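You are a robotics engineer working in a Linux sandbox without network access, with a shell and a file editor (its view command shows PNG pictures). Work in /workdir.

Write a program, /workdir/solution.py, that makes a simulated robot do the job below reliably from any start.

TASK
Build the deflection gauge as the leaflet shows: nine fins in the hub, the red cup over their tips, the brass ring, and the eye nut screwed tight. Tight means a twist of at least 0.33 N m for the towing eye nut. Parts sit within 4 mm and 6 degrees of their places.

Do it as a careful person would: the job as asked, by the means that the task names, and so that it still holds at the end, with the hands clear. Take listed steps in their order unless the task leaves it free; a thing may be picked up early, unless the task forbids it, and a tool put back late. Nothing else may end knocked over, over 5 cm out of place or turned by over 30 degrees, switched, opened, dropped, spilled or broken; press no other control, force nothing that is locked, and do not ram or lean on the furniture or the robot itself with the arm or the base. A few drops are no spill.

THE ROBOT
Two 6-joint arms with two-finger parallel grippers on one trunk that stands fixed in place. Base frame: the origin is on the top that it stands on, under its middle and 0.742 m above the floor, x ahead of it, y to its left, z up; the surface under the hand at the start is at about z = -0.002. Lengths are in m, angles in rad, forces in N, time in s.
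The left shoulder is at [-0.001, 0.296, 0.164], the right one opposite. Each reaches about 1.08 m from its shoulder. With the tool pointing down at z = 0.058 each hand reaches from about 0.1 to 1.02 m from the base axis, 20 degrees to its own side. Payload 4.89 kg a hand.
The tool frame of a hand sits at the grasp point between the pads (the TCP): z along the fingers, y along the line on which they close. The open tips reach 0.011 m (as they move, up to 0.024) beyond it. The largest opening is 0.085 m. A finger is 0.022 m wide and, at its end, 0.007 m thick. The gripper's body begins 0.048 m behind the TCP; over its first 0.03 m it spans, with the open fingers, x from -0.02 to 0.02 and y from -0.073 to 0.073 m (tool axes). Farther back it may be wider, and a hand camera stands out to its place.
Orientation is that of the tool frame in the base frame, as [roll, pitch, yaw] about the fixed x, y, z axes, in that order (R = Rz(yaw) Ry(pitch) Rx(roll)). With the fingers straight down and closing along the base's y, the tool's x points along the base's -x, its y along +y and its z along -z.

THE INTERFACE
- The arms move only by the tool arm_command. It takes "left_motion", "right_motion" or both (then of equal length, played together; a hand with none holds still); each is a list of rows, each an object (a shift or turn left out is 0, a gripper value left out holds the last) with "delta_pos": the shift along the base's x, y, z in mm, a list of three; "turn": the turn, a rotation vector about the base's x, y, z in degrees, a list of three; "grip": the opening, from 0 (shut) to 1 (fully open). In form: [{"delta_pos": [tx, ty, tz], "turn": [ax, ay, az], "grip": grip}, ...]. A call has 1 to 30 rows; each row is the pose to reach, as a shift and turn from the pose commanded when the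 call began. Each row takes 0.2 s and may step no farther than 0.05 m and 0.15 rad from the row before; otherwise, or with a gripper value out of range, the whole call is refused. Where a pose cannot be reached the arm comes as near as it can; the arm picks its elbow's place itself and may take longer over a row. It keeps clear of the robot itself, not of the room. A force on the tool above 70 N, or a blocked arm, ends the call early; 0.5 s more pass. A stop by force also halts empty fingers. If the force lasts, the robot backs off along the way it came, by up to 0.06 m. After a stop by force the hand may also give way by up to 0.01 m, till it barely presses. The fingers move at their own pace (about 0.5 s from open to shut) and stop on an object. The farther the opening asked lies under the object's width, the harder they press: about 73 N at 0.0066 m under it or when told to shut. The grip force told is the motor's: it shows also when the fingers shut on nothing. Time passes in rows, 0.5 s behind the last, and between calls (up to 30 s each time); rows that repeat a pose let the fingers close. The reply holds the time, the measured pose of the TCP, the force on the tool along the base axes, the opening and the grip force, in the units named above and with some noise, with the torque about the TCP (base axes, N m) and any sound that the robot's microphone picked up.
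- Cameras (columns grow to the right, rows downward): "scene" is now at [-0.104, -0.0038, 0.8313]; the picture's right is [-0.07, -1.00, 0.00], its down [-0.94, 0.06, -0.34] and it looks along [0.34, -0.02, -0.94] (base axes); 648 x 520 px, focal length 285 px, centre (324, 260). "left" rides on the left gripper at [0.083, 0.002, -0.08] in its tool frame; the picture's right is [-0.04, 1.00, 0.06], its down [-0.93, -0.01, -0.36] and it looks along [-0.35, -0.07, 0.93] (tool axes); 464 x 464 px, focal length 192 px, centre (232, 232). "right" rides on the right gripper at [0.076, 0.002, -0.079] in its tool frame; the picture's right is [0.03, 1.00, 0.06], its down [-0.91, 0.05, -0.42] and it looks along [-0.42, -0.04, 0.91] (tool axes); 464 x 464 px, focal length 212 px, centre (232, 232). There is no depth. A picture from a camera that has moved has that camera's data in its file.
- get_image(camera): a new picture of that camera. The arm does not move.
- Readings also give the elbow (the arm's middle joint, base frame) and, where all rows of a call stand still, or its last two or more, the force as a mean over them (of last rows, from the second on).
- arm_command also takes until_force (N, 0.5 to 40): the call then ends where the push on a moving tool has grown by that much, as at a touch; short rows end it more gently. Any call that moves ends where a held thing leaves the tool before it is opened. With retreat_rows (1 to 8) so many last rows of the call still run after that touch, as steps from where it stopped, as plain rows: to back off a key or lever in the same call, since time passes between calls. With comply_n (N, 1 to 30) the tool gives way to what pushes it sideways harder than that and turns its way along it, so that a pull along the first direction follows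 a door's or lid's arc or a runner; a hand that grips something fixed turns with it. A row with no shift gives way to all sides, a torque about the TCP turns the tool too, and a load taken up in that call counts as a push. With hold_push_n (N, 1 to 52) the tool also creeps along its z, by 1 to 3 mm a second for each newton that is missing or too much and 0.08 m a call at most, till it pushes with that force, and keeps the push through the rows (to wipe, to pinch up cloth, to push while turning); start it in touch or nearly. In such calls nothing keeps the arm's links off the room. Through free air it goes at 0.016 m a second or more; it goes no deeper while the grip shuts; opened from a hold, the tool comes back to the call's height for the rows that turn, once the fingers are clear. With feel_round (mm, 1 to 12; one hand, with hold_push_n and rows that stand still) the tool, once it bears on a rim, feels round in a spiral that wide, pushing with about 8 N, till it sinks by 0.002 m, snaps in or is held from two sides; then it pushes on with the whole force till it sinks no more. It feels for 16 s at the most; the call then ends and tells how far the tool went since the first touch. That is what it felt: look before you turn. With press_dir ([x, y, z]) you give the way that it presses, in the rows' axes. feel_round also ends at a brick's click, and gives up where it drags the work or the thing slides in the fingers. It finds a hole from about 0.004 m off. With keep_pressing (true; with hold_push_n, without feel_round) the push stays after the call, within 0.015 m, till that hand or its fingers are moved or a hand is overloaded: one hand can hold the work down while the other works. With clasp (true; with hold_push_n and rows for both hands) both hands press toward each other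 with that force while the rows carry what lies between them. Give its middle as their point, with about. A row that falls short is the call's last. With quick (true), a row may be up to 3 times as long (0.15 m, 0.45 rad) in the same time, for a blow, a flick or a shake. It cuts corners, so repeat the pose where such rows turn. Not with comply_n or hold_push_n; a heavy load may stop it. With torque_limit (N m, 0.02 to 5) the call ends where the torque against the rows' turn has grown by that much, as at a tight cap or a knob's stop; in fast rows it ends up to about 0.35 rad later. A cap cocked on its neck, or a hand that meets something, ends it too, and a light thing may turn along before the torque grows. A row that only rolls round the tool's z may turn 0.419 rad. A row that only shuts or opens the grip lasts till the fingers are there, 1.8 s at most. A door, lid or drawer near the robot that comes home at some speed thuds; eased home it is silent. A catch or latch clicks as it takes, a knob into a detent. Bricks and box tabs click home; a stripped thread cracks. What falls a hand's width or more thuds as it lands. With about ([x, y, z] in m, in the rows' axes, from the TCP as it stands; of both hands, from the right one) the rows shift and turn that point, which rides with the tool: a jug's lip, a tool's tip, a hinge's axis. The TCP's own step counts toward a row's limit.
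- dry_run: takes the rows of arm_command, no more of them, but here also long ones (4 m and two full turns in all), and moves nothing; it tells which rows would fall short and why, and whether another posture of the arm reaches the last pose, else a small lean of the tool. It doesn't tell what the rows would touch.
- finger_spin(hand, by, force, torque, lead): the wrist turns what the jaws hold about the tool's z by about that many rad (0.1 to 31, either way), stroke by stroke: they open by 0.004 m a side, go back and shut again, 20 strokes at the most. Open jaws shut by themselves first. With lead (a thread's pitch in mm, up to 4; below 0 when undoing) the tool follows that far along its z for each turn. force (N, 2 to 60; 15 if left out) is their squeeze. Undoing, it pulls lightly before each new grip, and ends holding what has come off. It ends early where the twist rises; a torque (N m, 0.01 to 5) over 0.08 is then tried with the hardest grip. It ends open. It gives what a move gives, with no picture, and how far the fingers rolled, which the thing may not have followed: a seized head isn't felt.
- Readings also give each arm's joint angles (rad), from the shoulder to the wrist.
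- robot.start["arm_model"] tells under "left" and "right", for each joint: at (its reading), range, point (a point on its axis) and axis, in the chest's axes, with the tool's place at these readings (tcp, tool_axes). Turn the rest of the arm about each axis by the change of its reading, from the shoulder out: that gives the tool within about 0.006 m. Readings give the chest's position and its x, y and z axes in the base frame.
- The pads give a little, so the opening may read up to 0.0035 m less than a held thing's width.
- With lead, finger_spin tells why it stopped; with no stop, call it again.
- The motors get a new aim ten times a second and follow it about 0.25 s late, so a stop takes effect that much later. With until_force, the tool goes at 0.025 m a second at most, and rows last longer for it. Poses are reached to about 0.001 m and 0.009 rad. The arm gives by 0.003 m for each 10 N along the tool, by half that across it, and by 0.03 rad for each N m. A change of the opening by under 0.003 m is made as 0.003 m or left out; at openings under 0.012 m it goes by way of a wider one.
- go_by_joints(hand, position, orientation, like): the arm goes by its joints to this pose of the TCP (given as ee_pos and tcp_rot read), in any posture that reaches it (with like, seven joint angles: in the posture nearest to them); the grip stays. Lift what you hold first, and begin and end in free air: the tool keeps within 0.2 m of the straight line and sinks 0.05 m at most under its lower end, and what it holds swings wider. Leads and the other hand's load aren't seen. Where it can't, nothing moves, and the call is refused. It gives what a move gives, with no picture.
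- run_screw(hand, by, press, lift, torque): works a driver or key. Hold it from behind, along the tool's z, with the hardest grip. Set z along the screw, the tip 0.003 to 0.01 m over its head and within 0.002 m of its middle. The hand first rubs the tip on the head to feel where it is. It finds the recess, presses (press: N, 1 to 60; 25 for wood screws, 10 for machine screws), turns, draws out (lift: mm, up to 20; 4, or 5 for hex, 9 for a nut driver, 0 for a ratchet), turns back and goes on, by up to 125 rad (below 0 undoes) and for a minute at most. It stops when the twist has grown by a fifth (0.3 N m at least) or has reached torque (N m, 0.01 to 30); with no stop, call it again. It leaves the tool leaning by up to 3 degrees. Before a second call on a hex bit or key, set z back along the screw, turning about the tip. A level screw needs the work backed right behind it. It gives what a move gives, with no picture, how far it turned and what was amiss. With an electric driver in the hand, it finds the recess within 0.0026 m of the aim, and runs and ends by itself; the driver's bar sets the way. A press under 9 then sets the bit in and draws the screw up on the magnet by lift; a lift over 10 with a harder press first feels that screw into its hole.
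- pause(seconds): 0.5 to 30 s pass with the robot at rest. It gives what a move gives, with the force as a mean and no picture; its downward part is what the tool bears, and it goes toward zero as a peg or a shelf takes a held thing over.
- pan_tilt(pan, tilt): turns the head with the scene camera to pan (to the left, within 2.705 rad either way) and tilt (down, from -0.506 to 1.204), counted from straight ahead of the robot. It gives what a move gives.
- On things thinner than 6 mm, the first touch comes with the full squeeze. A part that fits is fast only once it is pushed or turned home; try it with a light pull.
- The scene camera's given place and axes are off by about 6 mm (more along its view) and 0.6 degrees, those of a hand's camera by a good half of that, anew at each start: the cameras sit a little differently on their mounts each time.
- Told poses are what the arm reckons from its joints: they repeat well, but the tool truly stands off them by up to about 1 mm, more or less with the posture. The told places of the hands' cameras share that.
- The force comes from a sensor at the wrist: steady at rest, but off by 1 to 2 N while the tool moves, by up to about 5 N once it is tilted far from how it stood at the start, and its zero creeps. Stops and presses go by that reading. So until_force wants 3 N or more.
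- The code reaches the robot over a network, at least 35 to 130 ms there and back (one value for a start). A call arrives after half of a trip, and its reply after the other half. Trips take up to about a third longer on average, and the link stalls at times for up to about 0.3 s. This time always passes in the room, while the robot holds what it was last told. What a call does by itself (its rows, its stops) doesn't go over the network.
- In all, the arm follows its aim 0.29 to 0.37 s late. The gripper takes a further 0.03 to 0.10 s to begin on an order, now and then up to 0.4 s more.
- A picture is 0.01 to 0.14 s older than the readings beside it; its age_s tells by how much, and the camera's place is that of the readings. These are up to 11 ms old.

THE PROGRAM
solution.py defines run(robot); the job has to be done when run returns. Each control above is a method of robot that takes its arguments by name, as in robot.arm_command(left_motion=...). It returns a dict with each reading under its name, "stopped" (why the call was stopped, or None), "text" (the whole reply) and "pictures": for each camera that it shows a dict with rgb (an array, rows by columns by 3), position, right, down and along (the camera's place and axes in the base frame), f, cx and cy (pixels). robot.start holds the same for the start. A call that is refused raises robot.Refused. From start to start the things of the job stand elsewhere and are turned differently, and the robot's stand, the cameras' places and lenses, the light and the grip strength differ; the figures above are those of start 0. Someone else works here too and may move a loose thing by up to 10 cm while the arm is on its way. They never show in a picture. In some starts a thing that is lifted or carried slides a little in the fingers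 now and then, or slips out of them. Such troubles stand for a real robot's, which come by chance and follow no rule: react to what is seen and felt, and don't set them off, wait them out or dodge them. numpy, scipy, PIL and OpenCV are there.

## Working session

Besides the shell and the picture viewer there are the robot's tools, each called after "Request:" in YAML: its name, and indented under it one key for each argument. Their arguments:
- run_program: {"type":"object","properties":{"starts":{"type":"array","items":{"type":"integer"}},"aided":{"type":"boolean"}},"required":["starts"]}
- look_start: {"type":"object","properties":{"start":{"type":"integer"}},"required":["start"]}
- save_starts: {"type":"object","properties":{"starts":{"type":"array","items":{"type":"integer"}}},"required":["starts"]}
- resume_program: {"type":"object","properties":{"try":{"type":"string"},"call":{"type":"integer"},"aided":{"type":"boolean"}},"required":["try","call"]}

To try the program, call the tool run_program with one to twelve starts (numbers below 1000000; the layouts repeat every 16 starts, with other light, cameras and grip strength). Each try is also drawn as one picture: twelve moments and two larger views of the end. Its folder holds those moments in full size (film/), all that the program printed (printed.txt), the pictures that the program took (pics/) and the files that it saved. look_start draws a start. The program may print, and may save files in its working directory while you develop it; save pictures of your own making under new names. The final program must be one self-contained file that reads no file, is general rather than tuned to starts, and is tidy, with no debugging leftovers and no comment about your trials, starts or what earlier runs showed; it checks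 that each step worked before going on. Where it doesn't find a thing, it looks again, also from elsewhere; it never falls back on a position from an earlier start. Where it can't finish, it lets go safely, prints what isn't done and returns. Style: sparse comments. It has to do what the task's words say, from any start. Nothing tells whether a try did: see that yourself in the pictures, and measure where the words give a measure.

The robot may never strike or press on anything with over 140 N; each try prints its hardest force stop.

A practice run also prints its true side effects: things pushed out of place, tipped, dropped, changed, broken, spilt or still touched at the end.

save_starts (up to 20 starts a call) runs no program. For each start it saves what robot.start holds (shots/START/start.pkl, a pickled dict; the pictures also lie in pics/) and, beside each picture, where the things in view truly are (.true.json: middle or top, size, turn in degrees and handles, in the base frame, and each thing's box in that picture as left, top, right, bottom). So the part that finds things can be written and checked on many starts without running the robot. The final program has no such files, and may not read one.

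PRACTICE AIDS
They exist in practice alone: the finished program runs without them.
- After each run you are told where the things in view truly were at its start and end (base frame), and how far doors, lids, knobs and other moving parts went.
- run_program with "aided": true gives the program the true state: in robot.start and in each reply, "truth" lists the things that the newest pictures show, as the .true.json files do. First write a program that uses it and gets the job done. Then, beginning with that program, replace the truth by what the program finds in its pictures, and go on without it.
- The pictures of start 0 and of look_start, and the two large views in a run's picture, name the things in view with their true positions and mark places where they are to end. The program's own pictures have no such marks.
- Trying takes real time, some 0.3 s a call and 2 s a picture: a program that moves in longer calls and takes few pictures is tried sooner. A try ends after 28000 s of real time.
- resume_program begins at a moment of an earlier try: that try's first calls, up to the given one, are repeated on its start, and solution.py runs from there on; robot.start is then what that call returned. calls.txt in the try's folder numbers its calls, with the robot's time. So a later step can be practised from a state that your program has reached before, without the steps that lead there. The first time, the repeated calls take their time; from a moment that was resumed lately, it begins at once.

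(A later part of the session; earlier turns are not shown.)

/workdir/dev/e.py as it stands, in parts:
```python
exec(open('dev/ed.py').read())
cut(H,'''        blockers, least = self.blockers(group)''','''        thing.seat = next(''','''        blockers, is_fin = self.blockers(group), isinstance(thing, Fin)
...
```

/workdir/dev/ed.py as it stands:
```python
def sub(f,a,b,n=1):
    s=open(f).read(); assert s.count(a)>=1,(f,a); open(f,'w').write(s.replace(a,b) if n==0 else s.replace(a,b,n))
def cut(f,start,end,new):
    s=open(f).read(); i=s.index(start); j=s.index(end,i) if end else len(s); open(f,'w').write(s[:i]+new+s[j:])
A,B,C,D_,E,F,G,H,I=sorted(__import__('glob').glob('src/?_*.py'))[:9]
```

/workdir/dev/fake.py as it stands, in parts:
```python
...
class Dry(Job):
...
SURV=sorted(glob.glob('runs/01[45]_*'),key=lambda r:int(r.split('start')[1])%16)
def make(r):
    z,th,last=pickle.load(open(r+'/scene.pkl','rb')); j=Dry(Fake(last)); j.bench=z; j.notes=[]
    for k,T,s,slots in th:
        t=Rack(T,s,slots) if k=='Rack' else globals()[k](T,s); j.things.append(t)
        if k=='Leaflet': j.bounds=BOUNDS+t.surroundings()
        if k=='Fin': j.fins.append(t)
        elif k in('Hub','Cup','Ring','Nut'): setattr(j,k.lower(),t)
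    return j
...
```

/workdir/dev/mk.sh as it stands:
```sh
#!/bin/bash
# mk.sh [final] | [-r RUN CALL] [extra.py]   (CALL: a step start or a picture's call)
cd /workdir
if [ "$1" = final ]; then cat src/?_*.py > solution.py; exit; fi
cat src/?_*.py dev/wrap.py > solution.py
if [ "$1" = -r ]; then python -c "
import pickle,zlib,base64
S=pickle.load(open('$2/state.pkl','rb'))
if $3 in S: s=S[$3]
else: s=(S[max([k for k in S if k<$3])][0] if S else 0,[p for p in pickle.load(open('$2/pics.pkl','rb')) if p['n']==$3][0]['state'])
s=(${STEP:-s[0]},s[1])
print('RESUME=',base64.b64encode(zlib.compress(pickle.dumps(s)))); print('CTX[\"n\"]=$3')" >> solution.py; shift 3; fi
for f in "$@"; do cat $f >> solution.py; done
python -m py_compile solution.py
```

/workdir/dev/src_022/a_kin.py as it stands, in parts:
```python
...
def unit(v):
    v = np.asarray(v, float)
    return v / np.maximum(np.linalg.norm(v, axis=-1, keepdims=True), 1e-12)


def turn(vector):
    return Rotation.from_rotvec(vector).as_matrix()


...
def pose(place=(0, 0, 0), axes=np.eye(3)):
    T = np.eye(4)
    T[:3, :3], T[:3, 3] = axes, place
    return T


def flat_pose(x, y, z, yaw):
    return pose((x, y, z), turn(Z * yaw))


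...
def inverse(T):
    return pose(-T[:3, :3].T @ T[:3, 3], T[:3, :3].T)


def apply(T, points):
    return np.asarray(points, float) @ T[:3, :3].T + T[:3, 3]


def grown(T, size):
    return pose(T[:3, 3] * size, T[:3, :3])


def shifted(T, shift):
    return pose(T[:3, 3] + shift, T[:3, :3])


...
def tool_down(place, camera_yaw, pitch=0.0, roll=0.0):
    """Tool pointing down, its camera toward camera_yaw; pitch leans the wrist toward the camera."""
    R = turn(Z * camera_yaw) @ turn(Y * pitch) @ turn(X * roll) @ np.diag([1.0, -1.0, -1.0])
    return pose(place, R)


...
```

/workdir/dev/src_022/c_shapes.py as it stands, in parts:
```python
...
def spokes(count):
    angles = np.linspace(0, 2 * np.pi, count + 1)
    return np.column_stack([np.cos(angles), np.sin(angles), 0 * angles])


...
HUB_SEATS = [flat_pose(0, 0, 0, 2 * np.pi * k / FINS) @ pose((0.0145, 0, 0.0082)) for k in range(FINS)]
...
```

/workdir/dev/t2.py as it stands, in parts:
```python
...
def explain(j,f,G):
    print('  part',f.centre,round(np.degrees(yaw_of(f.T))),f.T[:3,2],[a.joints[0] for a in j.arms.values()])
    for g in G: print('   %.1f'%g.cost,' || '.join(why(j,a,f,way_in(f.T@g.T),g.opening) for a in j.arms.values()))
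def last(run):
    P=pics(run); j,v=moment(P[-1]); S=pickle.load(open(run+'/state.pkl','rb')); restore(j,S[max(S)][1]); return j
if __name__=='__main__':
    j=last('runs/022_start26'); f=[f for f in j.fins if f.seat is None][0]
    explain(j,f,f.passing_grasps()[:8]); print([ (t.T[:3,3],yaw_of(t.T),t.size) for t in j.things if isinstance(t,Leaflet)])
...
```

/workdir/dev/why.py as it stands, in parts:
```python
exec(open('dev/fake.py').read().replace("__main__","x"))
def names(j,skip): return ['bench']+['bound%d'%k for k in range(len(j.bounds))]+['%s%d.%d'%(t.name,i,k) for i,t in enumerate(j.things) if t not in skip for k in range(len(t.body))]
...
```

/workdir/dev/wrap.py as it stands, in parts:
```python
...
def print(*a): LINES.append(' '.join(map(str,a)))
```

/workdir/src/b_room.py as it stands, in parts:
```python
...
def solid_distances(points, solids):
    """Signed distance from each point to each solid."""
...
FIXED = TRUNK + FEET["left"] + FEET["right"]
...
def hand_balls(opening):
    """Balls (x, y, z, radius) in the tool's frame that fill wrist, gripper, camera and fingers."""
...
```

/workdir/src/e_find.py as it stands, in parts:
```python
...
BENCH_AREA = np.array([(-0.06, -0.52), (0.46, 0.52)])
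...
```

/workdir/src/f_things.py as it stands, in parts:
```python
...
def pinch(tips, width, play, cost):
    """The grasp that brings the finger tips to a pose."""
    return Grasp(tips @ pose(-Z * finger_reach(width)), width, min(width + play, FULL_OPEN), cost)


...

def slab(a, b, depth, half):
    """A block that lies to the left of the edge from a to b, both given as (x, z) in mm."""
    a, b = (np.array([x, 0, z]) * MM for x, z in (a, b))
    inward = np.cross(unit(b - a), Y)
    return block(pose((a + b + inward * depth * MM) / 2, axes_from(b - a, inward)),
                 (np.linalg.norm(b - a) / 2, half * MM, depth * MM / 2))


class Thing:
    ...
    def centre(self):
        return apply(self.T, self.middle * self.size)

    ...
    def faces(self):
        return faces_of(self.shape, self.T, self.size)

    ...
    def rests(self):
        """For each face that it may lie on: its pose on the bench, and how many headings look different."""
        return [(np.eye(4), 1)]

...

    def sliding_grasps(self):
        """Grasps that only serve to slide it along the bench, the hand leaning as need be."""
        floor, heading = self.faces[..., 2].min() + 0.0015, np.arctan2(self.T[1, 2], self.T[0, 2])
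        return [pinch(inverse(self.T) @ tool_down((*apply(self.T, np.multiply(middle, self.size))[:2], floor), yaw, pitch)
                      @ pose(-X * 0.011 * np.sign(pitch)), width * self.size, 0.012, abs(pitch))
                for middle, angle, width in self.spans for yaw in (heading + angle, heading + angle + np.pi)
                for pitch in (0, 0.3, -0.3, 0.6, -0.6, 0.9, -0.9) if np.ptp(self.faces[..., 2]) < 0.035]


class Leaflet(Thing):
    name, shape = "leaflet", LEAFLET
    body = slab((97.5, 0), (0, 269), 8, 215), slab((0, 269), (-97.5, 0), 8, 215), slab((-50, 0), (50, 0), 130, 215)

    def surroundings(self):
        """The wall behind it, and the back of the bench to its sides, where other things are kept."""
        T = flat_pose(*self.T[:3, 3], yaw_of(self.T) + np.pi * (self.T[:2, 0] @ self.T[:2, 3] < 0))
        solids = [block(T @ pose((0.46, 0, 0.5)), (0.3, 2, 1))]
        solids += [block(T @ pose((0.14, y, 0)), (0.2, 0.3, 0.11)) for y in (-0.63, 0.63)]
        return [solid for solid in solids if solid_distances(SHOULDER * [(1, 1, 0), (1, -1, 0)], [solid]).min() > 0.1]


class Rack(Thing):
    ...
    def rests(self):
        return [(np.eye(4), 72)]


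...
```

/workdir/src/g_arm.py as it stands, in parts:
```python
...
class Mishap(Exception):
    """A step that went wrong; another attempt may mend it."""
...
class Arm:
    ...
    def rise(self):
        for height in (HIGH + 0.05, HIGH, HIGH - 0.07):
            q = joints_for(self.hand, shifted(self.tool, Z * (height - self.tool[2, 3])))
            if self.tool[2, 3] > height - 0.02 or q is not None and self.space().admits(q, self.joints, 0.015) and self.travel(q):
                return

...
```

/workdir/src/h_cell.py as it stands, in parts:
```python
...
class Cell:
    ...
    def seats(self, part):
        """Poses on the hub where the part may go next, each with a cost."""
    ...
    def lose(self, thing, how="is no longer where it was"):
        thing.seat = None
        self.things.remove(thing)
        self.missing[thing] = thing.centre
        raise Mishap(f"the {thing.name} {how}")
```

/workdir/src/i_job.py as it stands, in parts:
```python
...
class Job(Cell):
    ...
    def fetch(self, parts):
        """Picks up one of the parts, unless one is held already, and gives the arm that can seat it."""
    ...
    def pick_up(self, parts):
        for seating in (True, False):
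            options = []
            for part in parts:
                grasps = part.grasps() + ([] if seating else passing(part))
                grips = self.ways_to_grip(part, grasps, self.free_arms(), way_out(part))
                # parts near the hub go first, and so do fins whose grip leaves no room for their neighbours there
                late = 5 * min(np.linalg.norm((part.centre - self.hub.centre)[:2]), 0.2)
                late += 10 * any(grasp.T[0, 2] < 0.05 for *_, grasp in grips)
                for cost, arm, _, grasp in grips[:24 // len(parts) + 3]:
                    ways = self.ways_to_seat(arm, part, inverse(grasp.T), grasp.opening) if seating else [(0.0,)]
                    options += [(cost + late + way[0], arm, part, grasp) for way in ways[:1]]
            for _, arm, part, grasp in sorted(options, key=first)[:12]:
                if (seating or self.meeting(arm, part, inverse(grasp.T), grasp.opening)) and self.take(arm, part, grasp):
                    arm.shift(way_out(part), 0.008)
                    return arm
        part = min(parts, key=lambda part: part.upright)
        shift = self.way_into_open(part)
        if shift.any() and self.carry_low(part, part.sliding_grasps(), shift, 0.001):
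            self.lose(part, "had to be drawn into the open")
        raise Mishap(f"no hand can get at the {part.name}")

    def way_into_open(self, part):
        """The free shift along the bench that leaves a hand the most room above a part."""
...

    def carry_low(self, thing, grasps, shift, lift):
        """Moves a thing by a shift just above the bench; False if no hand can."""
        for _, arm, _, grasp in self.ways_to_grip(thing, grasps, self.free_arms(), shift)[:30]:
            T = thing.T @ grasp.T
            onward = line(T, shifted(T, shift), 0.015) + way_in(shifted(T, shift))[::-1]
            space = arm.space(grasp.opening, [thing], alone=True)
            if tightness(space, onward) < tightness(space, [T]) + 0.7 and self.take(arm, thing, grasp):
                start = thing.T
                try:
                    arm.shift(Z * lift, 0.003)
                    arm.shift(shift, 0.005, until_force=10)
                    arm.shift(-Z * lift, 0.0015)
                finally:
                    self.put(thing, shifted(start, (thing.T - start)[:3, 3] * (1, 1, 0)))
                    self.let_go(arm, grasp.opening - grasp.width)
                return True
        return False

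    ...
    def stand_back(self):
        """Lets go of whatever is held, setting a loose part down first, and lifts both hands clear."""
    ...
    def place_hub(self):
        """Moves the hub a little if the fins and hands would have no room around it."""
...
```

Request:
resume_program:
  try: "022_start26"
  call: 287
  aided: true

```text
start 26: the program ran to its end; ended at 614 s after 4 calls; force stops 0; side effects: none; picture: runs/028_start26/film.png
truly, at the start (base frame, m): 
truly, at the end (base frame, m): gauge hub and shaft middle [0.19, -0.01, 0.1], turned 59.0 degrees; gauge fin middle [0.42, 0.216, -0.003], turned 119.0 degrees; gauge fin middle [0.229, -0.033, 0.082], turned -31.0 degrees; gauge fin middle [0.146, -0.002, 0.082], turned 170.0 degrees; gauge fin middle [0.191, 0.035, 0.082], turned 89.0 degrees; gauge fin middle [0.22, 0.024, 0.082], turned 49.0 degrees; gauge fin middle [0.162, 0.024, 0.082], turned 129.0 degrees; gauge fin middle [0.152, -0.032, 0.082], turned -150.0 degrees; gauge fin middle [0.206, -0.052, 0.082], turned -70.0 degrees; gauge fin middle [0.175, -0.052, 0.082], turned -110.0 degrees; red fin cup middle [-0.018, 0.196, 0.01], turned -56.0 degrees; brass thrust ring middle [0.081, -0.233, -0.001], turned 16.0 degrees; towing eye nut middle [0.045, -0.103, 0.004], turned -74.0 degrees; leaflet middle [0.465, -0.061, 0.13], turned -95.0 degrees; wooden fin holder middle [0.25, 0.169, 0.011], turned -98.0 degrees
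Trouble: no hand can get at the fin.
Trouble: no hand can get at the fin.
Trouble: no hand can get at the fin.
Trouble: no hand can get at the fin.
Trouble: no hand can get at the fin.
Trouble: no hand can get at the fin.  287  608.7 FAILED fin 9
```

```bash
cd /workdir && cut -c1-190 runs/028_start26/log.txt | head -30
```

```text
 287  608.7 STEP fin 9 cpu 0
Trouble: no hand can get at the fin.
Trouble: no hand can get at the fin.
Trouble: no hand can get at the fin.
Trouble: no hand can get at the fin.
Trouble: no hand can get at the fin.
Trouble: no hand can get at the fin.
 287  608.7 FAILED fin 9
```

```bash
cd /workdir && export OMP_NUM_THREADS=1 OPENBLAS_NUM_THREADS=1 && cat > dev/t4.py <<'EOF'
exec(open('dev/t2.py').read().replace('__main__','x'))
j=last('runs/022_start26'); f=[f for f in j.fins if f.seat is None][0]
print(j.way_into_open(f), f.faces[...,2].min(), j.bench)
explain(j,f,f.sliding_grasps())
EOF
python dev/t4.py | cut -c1-150
```

```text
[-0.0554  0.023   0.    ] -0.006856059265178616 -0.006053640233511417
  part [ 0.4169  0.2117 -0.0041] 119 [-0.8742 -0.4855 -0.0036] [np.float64(1.4), np.float64(0.747)]
   0.0 inf room -7 p2 sec2 leaflet10.2; robot 135 sec3 #0 swing 1 || inf room -47 p3 sec1 leaflet10.0; robot 134 sec3 #0 swing 1
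   0.3 inf room -21 p2 sec2 leaflet10.2; robot 119 sec3 #0 swing 1 || inf room -21 p2 sec2 leaflet10.2; robot 129 sec3 #0 swing 1
   0.3 inf room -9 p1 sec2 bound6; robot 143 sec3 #0 swing 1 || inf room -29 p3 sec1 leaflet10.1; robot 132 sec3 #0 swing 1
   0.6 inf room -19 p2 sec2 leaflet10.0; robot 92 sec3 #0 swing 1 || inf room -19 p2 sec2 leaflet10.0; robot 114 sec3 #0 swing 1
   0.6 inf room -58 p0 sec1 bound1; robot 144 sec3 #0 swing 1 || noIK
   0.9 inf room -17 p3 sec2 leaflet10.0; robot 56 sec3 #0 swing 1 || inf room -43 p0 sec1 fin5.3; robot 45 sec1 #2 swing 1
   0.9 inf room -127 p0 sec1 bound1; robot 141 sec3 #0 swing 1 || noIK
   0.0 inf room -14 p3 sec2 bound6; robot 135 sec3 #0 swing 1 || inf room -47 p3 sec1 leaflet10.0; robot 134 sec3 #0 swing 1
   0.3 inf room -27 p2 sec2 bound6; robot 143 sec3 #0 swing 1 || inf room -29 p3 sec1 leaflet10.1; robot 132 sec3 #0 swing 1
   0.3 inf room -21 p2 sec2 leaflet10.2; robot 119 sec3 #0 swing 1 || inf room -21 p2 sec2 leaflet10.2; robot 129 sec3 #0 swing 1
   0.6 inf room -58 p0 sec1 bound1; robot 144 sec3 #0 swing 1 || noIK
   0.6 inf room -19 p2 sec2 leaflet10.0; robot 92 sec3 #0 swing 1 || inf room -19 p2 sec2 leaflet10.0; robot 114 sec3 #0 swing 1
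   0.9 inf room -127 p0 sec1 bound1; robot 141 sec3 #0 swing 1 || noIK
   0.9 inf room -17 p3 sec2 leaflet10.0; robot 56 sec3 #0 swing 1 || inf room -43 p0 sec1 fin5.3; robot 45 sec1 #2 swing 1
   0.0 inf room -20 p2 sec2 leaflet10.0; robot 135 sec3 #0 swing 1 || inf room -32 p3 sec1 leaflet10.1; robot 135 sec3 #0 swing 1
   0.3 inf room -16 p3 sec2 leaflet10.0; robot 117 sec3 #0 swing 1 || inf room -16 p3 sec2 leaflet10.0; robot 128 sec3 #0 swing 1
   0.3 inf room -17 p3 sec2 leaflet10.2; robot 143 sec3 #0 swing 1 || inf room -36 p3 sec1 leaflet10.0; robot 133 sec3 #0 swing 1
   0.6 inf room -12 p3 sec2 leaflet10.0; robot 92 sec3 #0 swing 1 || inf room -19 p3 sec1 fin6.3; robot 93 sec1 #2 swing 1
   0.6 inf room -30 p0 sec1 bound1; robot 145 sec3 #0 swing 1 || inf room -72 p0 sec1 bound1; robot 123 sec3 #0 swing 1
   0.9 inf room -17 p2 sec2 rack1.1; robot 56 sec3 #0 swing 1 || inf room -48 p0 sec1 hub11.1; robot 19 sec1 #2 swing 1
   0.9 inf room -99 p0 sec1 bound1; robot 143 sec3 #0 swing 1 || noIK
   0.0 inf room -20 p2 sec2 leaflet10.0; robot 135 sec3 #0 swing 1 || inf room -32 p3 sec1 leaflet10.1; robot 135 sec3 #0 swing 1
   0.3 inf room -17 p3 sec2 leaflet10.2; robot 143 sec3 #0 swing 1 || inf room -36 p3 sec1 leaflet10.0; robot 133 sec3 #0 swing 1
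   0.3 inf room -16 p3 sec2 leaflet10.0; robot 117 sec3 #0 swing 1 || inf room -16 p3 sec2 leaflet10.0; robot 128 sec3 #0 swing 1
   0.6 inf room -34 p1 sec2 bound6; robot 145 sec3 #0 swing 1 || inf room -72 p0 sec1 bound1; robot 123 sec3 #0 swing 1
   0.6 inf room -12 p3 sec2 leaflet10.0; robot 92 sec3 #0 swing 1 || inf room -19 p3 sec1 fin6.3; robot 93 sec1 #2 swing 1
   0.9 inf room -99 p0 sec1 bound1; robot 143 sec3 #0 swing 1 || noIK
   0.9 inf room -15 p3 sec2 leaflet10.0; robot 56 sec3 #0 swing 1 || inf room -48 p0 sec1 hub11.1; robot 19 sec1 #2 swing 1
   0.0 inf room -30 p3 sec2 bound6; robot 136 sec3 #0 swing 1 || inf room -38 p3 sec1 leaflet10.1; robot 133 sec3 #0 swing 1
   0.3 inf room -20 p3 sec2 bound6; robot 121 sec3 #0 swing 1 || inf room -49 p2 sec1 leaflet10.1; robot 130 sec3 #0 swing 1
   0.3 inf room -41 p0 sec1 bound1; robot 142 sec3 #0 swing 1 || inf room -74 p0 sec1 bound1; robot 127 sec3 #0 swing 1
   0.6 inf room -25 p1 sec2 leaflet10.2; robot 96 sec3 #0 swing 1 || inf room -43 p3 sec1 leaflet10.0; robot 118 sec3 #0 swing 1
   0.6 inf room -125 p0 sec1 bound1; robot 142 sec3 #0 swing 1 || noIK
   0.9 inf room -34 p2 sec2 leaflet10.2; robot 60 sec3 #0 swing 1 || inf room -40 p1 sec1 fin6.2; robot 96 sec3 #0 swing 1
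   0.9 inf room -195 p0 sec1 bound1; robot 138 sec3 #0 swing 1 || noIK
   0.0 inf room -30 p3 sec2 bound6; robot 136 sec3 #0 swing 1 || inf room -38 p3 sec1 leaflet10.1; robot 133 sec3 #0 swing 1
   0.3 inf room -41 p3 sec2 bound6; robot 142 sec3 #0 swing 1 || inf room -74 p0 sec1 bound1; robot 127 sec3 #0 swing 1
   0.3 inf room -20 p3 sec2 bound6; robot 121 sec3 #0 swing 1 || inf room -49 p2 sec1 leaflet10.1; robot 130 sec3 #0 swing 1
   0.6 inf room -125 p0 sec1 bound1; robot 142 sec3 #0 swing 1 || noIK
   0.6 inf room -25 p1 sec2 leaflet10.2; robot 96 sec3 #0 swing 1 || inf room -43 p3 sec1 leaflet10.0; robot 118 sec3 #0 swing 1
   0.9 inf room -195 p0 sec1 bound1; robot 138 sec3 #0 swing 1 || noIK
   0.9 inf room -34 p2 sec2 leaflet10.2; robot 60 sec3 #0 swing 1 || inf room -40 p1 sec1 fin6.2; robot 96 sec3 #0 swing 1
```

```bash
cd /workdir && export OMP_NUM_THREADS=1 OPENBLAS_NUM_THREADS=1 && cat > dev/p1.py <<'EOF'
exec(open('dev/ed.py').read())
cut(F,'    def sliding_grasps','class Leaflet','''    def sliding_grasps(self, floor):
        """Grasps that only serve to slide it along the bench, the hand leaning as need be."""
        heading = np.arctan2(self.T[1, 2], self.T[0, 2])
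        return [pinch(inverse(self.T) @ shifted(T, (*apply(self.T, np.multiply(middle, self.size))[:2], floor)),
                      width * self.size, 0.012, lean)
                for middle, angle, width in self.spans if np.ptp(self.faces[..., 2]) < 0.035
                for lean, T in leaning_tips(heading + angle + np.array([0, np.pi]))]

    def pushes(self, floor, direction):
        """Stand-ins for grasps: the shut fingers just behind it, from where they can push it along the bench."""
        balls, pushes = hand_balls(0.0), []
        behind = np.append(self.centre[:2], floor) - np.outer(np.arange(0.12, 0, -0.003), direction)
        for lean, T in leaning_tips(np.arange(12) * np.pi / 6):
            push = pinch(T, 0.0, 0.0, 2 + lean)
            gaps = solid_distances(behind[:, None] + apply(push.T, balls[:, :3]), self.solids()) - balls[:, 3:]
            pushes.append(push._replace(T=inverse(self.T) @ shifted(push.T, behind[np.argmax(gaps.min((1, 2)) < 0.006)])))
        return pushes


''')
sub(F,'def slab(','''def leaning_tips(yaws):
    """Leans and poses of the finger tips that have their lowest corner at the origin."""
    return [(abs(pitch), tool_down(0 * Z, yaw, pitch) @ pose(-X * 0.011 * np.sign(pitch)))
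            for yaw in yaws for pitch in np.arange(-3, 4) * 0.3]


def slab(''')
cut(I,'''        shift = self.way_into_open(part)''','    def carry_low','''        for shift in self.ways_into_open(part):
            grasps = part.sliding_grasps(self.bench + 0.0015) + part.pushes(self.bench + 0.0015, unit(shift))
            if self.carry_low(part, grasps, shift, 0.0005):
                self.lose(part, "had to be slid into the open")
        raise Mishap(f"no hand can get at the {part.name}")

    def ways_into_open(self, part):
        """Free shifts along the bench, first those that leave a hand the most room above a part."""
        solids, points = self.solids([part]) + FIXED, part.balls(part.T)[:, :3]
        middle, options = BENCH_AREA.mean(0), []
        for shift in np.vstack([spokes(16)[1:] * length for length in (0.03, 0.06, 0.09)]):
            gaps = solid_distances(points + np.linspace(0, 1, 10)[:, None, None] * shift, solids).min((1, 2))
            out = [np.linalg.norm((place[:2] - middle) * (1, 0.4)) for place in (part.centre, part.centre + shift)]
            if out[1] < max(out[0], 0.13) and gaps.min() >= min(gaps[0] - 0.001, 0.004):
                room = solid_distances(part.centre + shift + np.outer((0, 0.1, 0.2), Z), solids).min(1) + (0.05, 0, 0)
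                options.append((0.1 * out[1] - room.min(), shift))
        return [shift for _, shift in sorted(options, key=first)[:12]]

''')
EOF
python dev/p1.py; cat > dev/t6.py <<'EOF'
# planning test: one part lying at random places
exec(open('dev/fake.py').read().replace("__main__","x"))
seed=int(sys.argv[1]); rng=np.random.default_rng(seed); kind=sys.argv[2]
def search(s,t): del s.missing[t]; s.things.append(t); [a.rise() for a in s.arms.values()]
Dry.search=search
for trial in range(int(sys.argv[3])):
    r=SURV[rng.integers(15)]; j=make(r); j.place_hub(); j.stand_back(); j.notes=[]
    order=[j.fins[i] for i in rng.permutation(9)]; n=rng.integers(9) if kind=='fin' else 9; k0=rng.integers(9)
    for k,f in enumerate(order[:n]): f.seat=grown(HUB_SEATS[(k0+k)%9],f.size); f.T=j.hub.T@f.seat
    part=order[n] if kind=='fin' else getattr(j,kind); home=part.centre
    for p in (j.cup,j.ring,j.nut)[:{'fin':0,'cup':0,'ring':1,'nut':2}[kind]]: p.seat=j.seats(p)[0][1]; p.T=j.hub.T@p.seat
    while True:
        c=home+(j.hub.centre-home)*rng.uniform()+rng.normal(0,.07,3)
        if kind=='fin':
            rest=[pose(Z*.0025,turn(X*np.pi/2)),pose(Z*.0025,turn(-X*np.pi/2)),pose(Z*.06,turn(Y*np.pi/2))][rng.integers(3)]
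        else: R=part.rests(); rest=R[int(rng.uniform()<.3)*(len(R)-1)][0]
        part.T=flat_pose(0,0,j.bench,rng.uniform(0,7))@grown(rest,part.size); part.T=shifted(part.T,(c-part.centre)*(1,1,0))
        if solid_distances(part.balls(part.T)[:,:3],j.solids([part])+FIXED).min()>0 and -0.04<c[0]<(.36 if r.endswith('13') else .5): break
    t0=time.time(); ok=False; T0=part.T
    for _ in range(5):
        try: j.fetch([part]); ok=True; break
        except Mishap as e:
            j.notes.append('<%s>'%str(e)[-22:])
            if 'open' not in str(e): break
    print('OK ' if ok else 'BAD',r[14:],c[:2],'z %.3f'%apply(T0,part.middle*part.size)[2],''.join(j.notes),'cpu %d'%(time.time()-t0),flush=True)
EOF
python dev/t6.py 0 fin 30 > dev/f0.txt 2>&1 & python dev/t6.py 1 fin 30 > dev/f1.txt 2>&1; wait; cat dev/f0.txt dev/f1.txt | sort | cut -c1-170
```

```text
BAD 0 [0.124 0.362] z 0.030 <and can get at the fin> cpu 1
BAD 1 [ 0.2   -0.082] z 0.029 <and can get at the fin> cpu 0
BAD 1 [0.106 0.063] z -0.002 R0.3< be slid into the open><and can get at the fin> cpu 3
BAD 1 [0.262 0.233] z -0.002 L2.3< be slid into the open><and can get at the fin> cpu 0
BAD 10 [ 0.137 -0.024] z -0.003 <and can get at the fin> cpu 3
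BAD 13 [ 0.086 -0.024] z 0.025 <and can get at the fin> cpu 1
BAD 13 [0.111 0.028] z -0.002 R2.6< be slid into the open><and can get at the fin> cpu 1
BAD 13 [0.121 0.124] z -0.002 R0.6< be slid into the open><and can get at the fin> cpu 0
BAD 13 [0.127 0.047] z 0.025 R2.0< be slid into the open><and can get at the fin> cpu 2
BAD 15 [0.202 0.13 ] z 0.025 R2.6< be slid into the open><and can get at the fin> cpu 2
BAD 18 [ 0.104 -0.032] z -0.000 L2.9< be slid into the open><and can get at the fin> cpu 4
BAD 18 [ 0.175 -0.023] z -0.000 <and can get at the fin> cpu 3
BAD 18 [ 0.206 -0.114] z 0.027 <and can get at the fin> cpu 2
BAD 18 [0.118 0.12 ] z -0.000 L0.3< be slid into the open><and can get at the fin> cpu 4
BAD 3 [ 0.103 -0.071] z -0.007 L2.6< be slid into the open><and can get at the fin> cpu 5
BAD 3 [-0.006 -0.013] z -0.007 <and can get at the fin> cpu 3
BAD 3 [0.177 0.029] z -0.007 R< be slid into the open><and can get at the fin> cpu 1
BAD 4 [0.128 0.198] z -0.005 <and can get at the fin> cpu 2
BAD 4 [0.16 0.21] z -0.005 R2.6< be slid into the open><and can get at the fin> cpu 2
BAD 5 [ 0.03  -0.194] z 0.000 R2.9< be slid into the open><and can get at the fin> cpu 1
BAD 6 [ 0.379 -0.223] z -0.002 <and can get at the fin> cpu 1
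BAD 6 [0.221 0.285] z -0.002 <and can get at the fin> cpu 2
BAD 8 [ 0.213 -0.014] z 0.027 <and can get at the fin> cpu 0
BAD 9 [ 0.216 -0.296] z 0.001 L0.3< be slid into the open><and can get at the fin> cpu 2
BAD 9 [ 0.242 -0.237] z 0.001 L0.3< be slid into the open><and can get at the fin> cpu 3
OK  0 [ 0.211 -0.094] z 0.000 RL1.3 cpu 1
OK  0 [0.336 0.185] z 0.000 LR1.6 cpu 1
OK  1 [ 0.082 -0.105] z -0.002 RL1.3 cpu 1
OK  10 [ 0.113 -0.197] z 0.026 RL0.7 cpu 1
OK  10 [ 0.199 -0.146] z 0.026 LR1.6 cpu 1
OK  10 [ 0.24 -0.07] z 0.026 L0.6R0.5 cpu 1
OK  10 [0.277 0.393] z -0.003 RL0.7 cpu 1
OK  11 [0.172 0.181] z -0.001 RL0.7 cpu 2
OK  11 [0.192 0.162] z -0.001 LR0.5 cpu 1
OK  11 [0.238 0.165] z 0.026 LR0.5 cpu 1
OK  11 [0.265 0.136] z 0.026 LR0.5 cpu 1
OK  11 [0.322 0.144] z 0.026 L0.6R0.5 cpu 1
OK  13 [ 0.158 -0.061] z 0.025 RL0.7 cpu 1
OK  13 [0.221 0.224] z -0.002 RL0.7 cpu 1
OK  13 [0.342 0.017] z -0.002 RL1.3 cpu 1
OK  15 [ 0.232 -0.139] z -0.002 LR0.5 cpu 1
OK  15 [ 0.276 -0.181] z -0.002 RL1.3 cpu 1
OK  15 [0.126 0.155] z -0.002 RL1.6 cpu 1
OK  15 [0.238 0.016] z 0.025 L0.6R!R1.1 cpu 2
OK  18 [0.098 0.092] z -0.000 LR1.3 cpu 4
OK  18 [0.199 0.152] z -0.000 LR1.3 cpu 2
OK  18 [0.223 0.126] z -0.000 LR1.3 cpu 2
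OK  3 [0.271 0.056] z -0.007 RL1.3 cpu 1
OK  5 [ 0.192 -0.034] z 0.028 L0.6R0.8 cpu 1
OK  5 [ 0.219 -0.169] z 0.028 LR1.1 cpu 1
OK  5 [0.106 0.171] z 0.028 LR1.1 cpu 1
OK  6 [0.265 0.258] z 0.028 L1.6R cpu 1
OK  6 [0.279 0.271] z -0.002 RL1.6 cpu 1
OK  7 [ 0.2   -0.025] z -0.004 RL1.3 cpu 1
OK  7 [0.202 0.191] z 0.026 LR0.5 cpu 1
OK  7 [0.257 0.255] z -0.004 RL1.3 cpu 1
OK  8 [0.046 0.162] z 0.027 LR1.6 cpu 2
OK  8 [0.277 0.153] z 0.000 RL1.3 cpu 1
OK  9 [0.096 0.136] z 0.001 LR1.3 cpu 1
OK  9 [0.243 0.227] z 0.028 LR0.8 cpu 1
```

```bash
cd /workdir && export OMP_NUM_THREADS=1 OPENBLAS_NUM_THREADS=1; grep -h -B1 "left the tool" runs/0{16,20,22}_*/log.txt runs/016_*/printed.txt | cut -c1-130; sed -i 's/n=rng.integers(9) if/n=8 if/' dev/t6.py; python dev/t6.py 0 fin 30 > dev/f0.txt 2>&1 & python dev/t6.py 1 fin 30 > dev/f1.txt 2>&1; wait; cat dev/f0.txt dev/f1.txt | sort | grep -v "^OK" | cut -c1-170; for k in nut cup ring; do python dev/t6.py 0 $k 15 > dev/f0.txt 2>&1 & python dev/t6.py 1 $k 15 > dev/f1.txt 2>&1; wait; echo $k; cat dev/f0.txt dev/f1.txt | sort | grep -v "^OK" | cut -c1-170; done
```

```text
 605 1090.5   look right None
 607 1090.5    NOTE stops so far: 1, the hardest at 102 N | stopped in row 4 (left hand): the held thing left the tool; the comman
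--
 256  490.2  take right red cup True cost 0.00 [0.0156 0.2546 0.0054] w 33.9/34.2 F [ 1.5 -0.6  2.5] 54.9
 257  490.2    NOTE stopped in row 8 (right hand): the held thing left the tool; the commanded pose is now the measured one
--
 322  602.4  take left eye nut True cost -0.20 [ 0.2725 -0.2298  0.0006] w 27.9/27.8 F [0.  0.6 1. ] 54.6
 323  602.4    NOTE stopped in row 8 (left hand): the held thing left the tool; the commanded pose is now the measured one
--
  57  129.0  take right fin True cost 0.20 [0.206  0.2857 0.0765] w 4.5/4.4 F [-0.6  0.5 -0.1] 39.8
  58  129.0    NOTE stopped in row 8 (right hand): the held thing left the tool; the commanded pose is now the measured one
--
 261  487.2  take right fin True cost 0.00 [ 0.0831 -0.0311  0.0766] w 53.8/53.3 F [ 0.7 -0.7 -1.1] 42.6
 262  487.2    NOTE stopped in row 6 (right hand): the held thing left the tool; the commanded pose is now the measured one
--
 260  534.9  take left fin True cost 2.27 [0.2244 0.4785 0.0895] w 5.3/5.2 F [0.  0.3 0. ] 34.0
 261  534.9    NOTE stopped in row 8 (left hand): the held thing left the tool; the commanded pose is now the measured one
--
 265  542.0  take right fin True cost 0.20 [0.2746 0.2536 0.0867] w 5.2/5.0 F [0.6 0.8 0.3] 91.4
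 268  544.4    NOTE stopped in row 5 (right hand): the held thing left the tool; the commanded pose is now the measured one
BAD 0 [ 0.067 -0.011] z 0.030 <and can get at the fin> cpu 2
BAD 1 [ 0.088 -0.008] z -0.002 <and can get at the fin> cpu 1
BAD 1 [0.098 0.008] z -0.002 R2.6< be slid into the open><and can get at the fin> cpu 2
BAD 10 [ 0.152 -0.047] z -0.003 <and can get at the fin> cpu 3
BAD 10 [ 0.201 -0.227] z -0.003 L< be slid into the open><and can get at the fin> cpu 5
BAD 10 [ 0.23  -0.013] z -0.003 <and can get at the fin> cpu 3
BAD 10 [0.222 0.005] z -0.003 <and can get at the fin> cpu 3
BAD 11 [ 0.165 -0.026] z 0.026 <and can get at the fin> cpu 0
BAD 11 [0.198 0.131] z -0.001 L0.6< be slid into the open><and can get at the fin> cpu 3
BAD 13 [ 0.181 -0.014] z -0.002 R0.3< be slid into the open><and can get at the fin> cpu 3
BAD 13 [0.234 0.193] z 0.025 L2.9< be slid into the open><and can get at the fin> cpu 3
BAD 13 [0.258 0.202] z -0.002 R2.3< be slid into the open><and can get at the fin> cpu 2
BAD 18 [0.247 0.067] z 0.027 <and can get at the fin> cpu 0
BAD 3 [ 0.1   -0.022] z -0.007 L2.9< be slid into the open><and can get at the fin> cpu 2
BAD 3 [-0.007  0.069] z 0.022 L2.6< be slid into the open><and can get at the fin> cpu 1
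BAD 3 [0.084 0.14 ] z 0.022 <and can get at the fin> cpu 0
BAD 3 [0.234 0.085] z 0.022 <and can get at the fin> cpu 2
BAD 5 [0.074 0.055] z 0.000 R2.6< be slid into the open><and can get at the fin> cpu 2
BAD 5 [0.088 0.007] z 0.000 <and can get at the fin> cpu 3
BAD 5 [0.098 0.094] z 0.000 R0.6< be slid into the open><and can get at the fin> cpu 1
BAD 5 [0.146 0.085] z 0.028 <and can get at the fin> cpu 2
BAD 6 [ 0.197 -0.163] z -0.002 L< be slid into the open><and can get at the fin> cpu 3
BAD 6 [0.239 0.104] z -0.002 <and can get at the fin> cpu 3
BAD 6 [0.303 0.154] z 0.028 L2.6< be slid into the open><and can get at the fin> cpu 2
BAD 7 [ 0.138 -0.055] z -0.004 L2.3< be slid into the open><and can get at the fin> cpu 6
BAD 7 [ 0.142 -0.092] z -0.004 R0.3< be slid into the open><and can get at the fin> cpu 4
BAD 7 [0.099 0.048] z -0.004 R2.9< be slid into the open><and can get at the fin> cpu 6
BAD 7 [0.154 0.178] z -0.004 R< be slid into the open><and can get at the fin> cpu 4
BAD 8 [0.086 0.09 ] z 0.000 R2.6< be slid into the open><and can get at the fin> cpu 5
BAD 8 [0.107 0.046] z 0.027 R2.3< be slid into the open><and can get at the fin> cpu 3
BAD 9 [ 0.077 -0.053] z 0.001 L2.6< be slid into the open><and can get at the fin> cpu 7
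BAD 9 [ 0.087 -0.024] z 0.001 L0.6< be slid into the open><and can get at the fin> cpu 4
BAD 9 [ 0.202 -0.161] z 0.001 L0.3< be slid into the open><and can get at the fin> cpu 3
BAD 9 [0.194 0.09 ] z 0.001 <and can get at the fin> cpu 3
BAD 9 [0.207 0.086] z 0.001 L0.3< be slid into the open><and can get at the fin> cpu 3
nut
                                                                                  ~~~~~~~~~~~~^^^^^^^
         ~~~~~~~^^^^^^^^
    arm = next((arm for arm in self.arms.values() if arm.load in parts), None) or self.pick_up(parts)
    self.lose(part, "had to be slid into the open")
    self.things.remove(thing)
    try: j.fetch([part]); ok=True; break
    ~~~~~~~~~^^^^^^^^^^^^^^^^^^^^^^^^^^^^^^^^^^^^^^
    ~~~~~~~~~~~~~~~~~~^^^^^^^
  File "/workdir/dev/t6.py", line 21, in <module>
  File "src/h_cell.py", line 218, in lose
  File "src/i_job.py", line 143, in fetch
  File "src/i_job.py", line 170, in pick_up
BAD 11 [0.077 0.004] z 0.030 <can get at the eye nut> cpu 2
BAD 13 [0.185 0.044] z 0.029 <can get at the eye nut> cpu 2
BAD 4 [0.071 0.103] z 0.002 <can get at the eye nut> cpu 1
BAD 6 [0.247 0.065] z 0.034 <can get at the eye nut> cpu 2
BAD 8 [ 0.143 -0.018] z 0.007 <can get at the eye nut> cpu 4
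Traceback (most recent call last):
ValueError: list.remove(x): x not in list
cup
                                                                                  ~~~~~~~~~~~~^^^^^^^
         ~~~~~~~^^^^^^^^
    arm = next((arm for arm in self.arms.values() if arm.load in parts), None) or self.pick_up(parts)
    self.lose(part, "had to be slid into the open")
    self.things.remove(thing)
    try: j.fetch([part]); ok=True; break
    ~~~~~~~~~^^^^^^^^^^^^^^^^^^^^^^^^^^^^^^^^^^^^^^
    ~~~~~~~~~~~~~~~~~~^^^^^^^
  File "/workdir/dev/t6.py", line 21, in <module>
  File "src/h_cell.py", line 218, in lose
  File "src/i_job.py", line 143, in fetch
  File "src/i_job.py", line 170, in pick_up
BAD 10 [ 0.096 -0.047] z 0.008 L2.6< be slid into the open><can get at the red cup> cpu 5
Traceback (most recent call last):
ValueError: list.remove(x): x not in list
ring
BAD 0 [ 0.084 -0.002] z 0.003 < get at the brass ring> cpu 2
BAD 0 [0.253 0.106] z 0.003 < get at the brass ring> cpu 2
BAD 11 [ 0.084 -0.041] z 0.001 < get at the brass ring> cpu 2
BAD 11 [ 0.117 -0.01 ] z 0.001 L2.9< be slid into the open>< get at the brass ring> cpu 5
BAD 13 [0.145 0.069] z 0.000 < get at the brass ring> cpu 2
```

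```bash
cd /workdir && export OMP_NUM_THREADS=1 OPENBLAS_NUM_THREADS=1 && sed -i "s/            if 'open' not in str(e): break/&\n            j.search(part)/" dev/t6.py; python dev/t6.py 0 fin 30 > dev/f0.txt 2>&1 & python dev/t6.py 1 fin 30 > dev/f1.txt 2>&1; wait; cat dev/f0.txt dev/f1.txt | sort | grep -v "^OK" | cut -c1-170; for k in nut cup ring; do python dev/t6.py 0 $k 15 > dev/f0.txt 2>&1 & python dev/t6.py 1 $k 15 > dev/f1.txt 2>&1; wait; echo $k; cat dev/f0.txt dev/f1.txt | sort | grep -v "^OK" | cut -c1-170; done; bash dev/mk.sh
```

```text
BAD 0 [ 0.067 -0.011] z 0.030 <and can get at the fin> cpu 2
BAD 1 [ 0.088 -0.008] z -0.002 <and can get at the fin> cpu 1
BAD 10 [ 0.152 -0.047] z -0.003 <and can get at the fin> cpu 3
BAD 10 [ 0.23  -0.013] z -0.003 <and can get at the fin> cpu 3
BAD 10 [0.222 0.005] z -0.003 <and can get at the fin> cpu 3
BAD 11 [ 0.165 -0.026] z 0.026 <and can get at the fin> cpu 0
BAD 18 [0.247 0.067] z 0.027 <and can get at the fin> cpu 0
BAD 3 [ 0.1   -0.022] z -0.007 L2.9< be slid into the open>L< be slid into the open>L< be slid into the open>L< be slid into the open>L< be slid into the open> cpu 2
BAD 3 [-0.007  0.069] z 0.022 L2.6< be slid into the open>L2.6< be slid into the open><and can get at the fin> cpu 1
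BAD 3 [0.084 0.14 ] z 0.022 <and can get at the fin> cpu 0
BAD 3 [0.234 0.085] z 0.022 <and can get at the fin> cpu 2
BAD 5 [0.074 0.055] z 0.000 R2.6< be slid into the open><and can get at the fin> cpu 2
BAD 5 [0.088 0.007] z 0.000 <and can get at the fin> cpu 3
BAD 5 [0.146 0.085] z 0.028 <and can get at the fin> cpu 2
BAD 6 [0.239 0.104] z -0.002 <and can get at the fin> cpu 3
BAD 7 [0.099 0.048] z -0.004 R2.9< be slid into the open><and can get at the fin> cpu 6
BAD 8 [0.086 0.09 ] z 0.000 R2.6< be slid into the open>R2.9!R2.3< be slid into the open><and can get at the fin> cpu 12
BAD 9 [ 0.077 -0.053] z 0.001 L2.6< be slid into the open><and can get at the fin> cpu 6
BAD 9 [0.194 0.09 ] z 0.001 <and can get at the fin> cpu 3
nut
BAD 11 [0.077 0.004] z 0.030 <can get at the eye nut> cpu 2
BAD 13 [0.185 0.044] z 0.029 <can get at the eye nut> cpu 2
BAD 15 [ 0.108 -0.021] z 0.005 <can get at the eye nut> cpu 4
BAD 4 [0.071 0.103] z 0.002 <can get at the eye nut> cpu 1
BAD 6 [0.247 0.065] z 0.034 <can get at the eye nut> cpu 2
BAD 7 [0.081 0.011] z 0.003 <can get at the eye nut> cpu 2
BAD 8 [ 0.115 -0.021] z 0.007 <can get at the eye nut> cpu 4
BAD 8 [ 0.143 -0.018] z 0.007 <can get at the eye nut> cpu 4
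cup
BAD 10 [ 0.096 -0.047] z 0.008 L2.6< be slid into the open><can get at the red cup> cpu 6
BAD 18 [0.093 0.028] z 0.010 <can get at the red cup> cpu 3
BAD 6 [0.095 0.092] z 0.012 R2.9< be slid into the open>R2.9< be slid into the open>L2.9< be slid into the open>R2.6< be slid into the open>L2.9< be slid into the open> c
ring
BAD 0 [ 0.084 -0.002] z 0.003 < get at the brass ring> cpu 2
BAD 0 [0.253 0.106] z 0.003 < get at the brass ring> cpu 2
BAD 11 [ 0.084 -0.041] z 0.001 < get at the brass ring> cpu 2
BAD 11 [ 0.117 -0.01 ] z 0.001 L2.9< be slid into the open>< get at the brass ring> cpu 5
BAD 13 [0.145 0.069] z 0.000 < get at the brass ring> cpu 2
```

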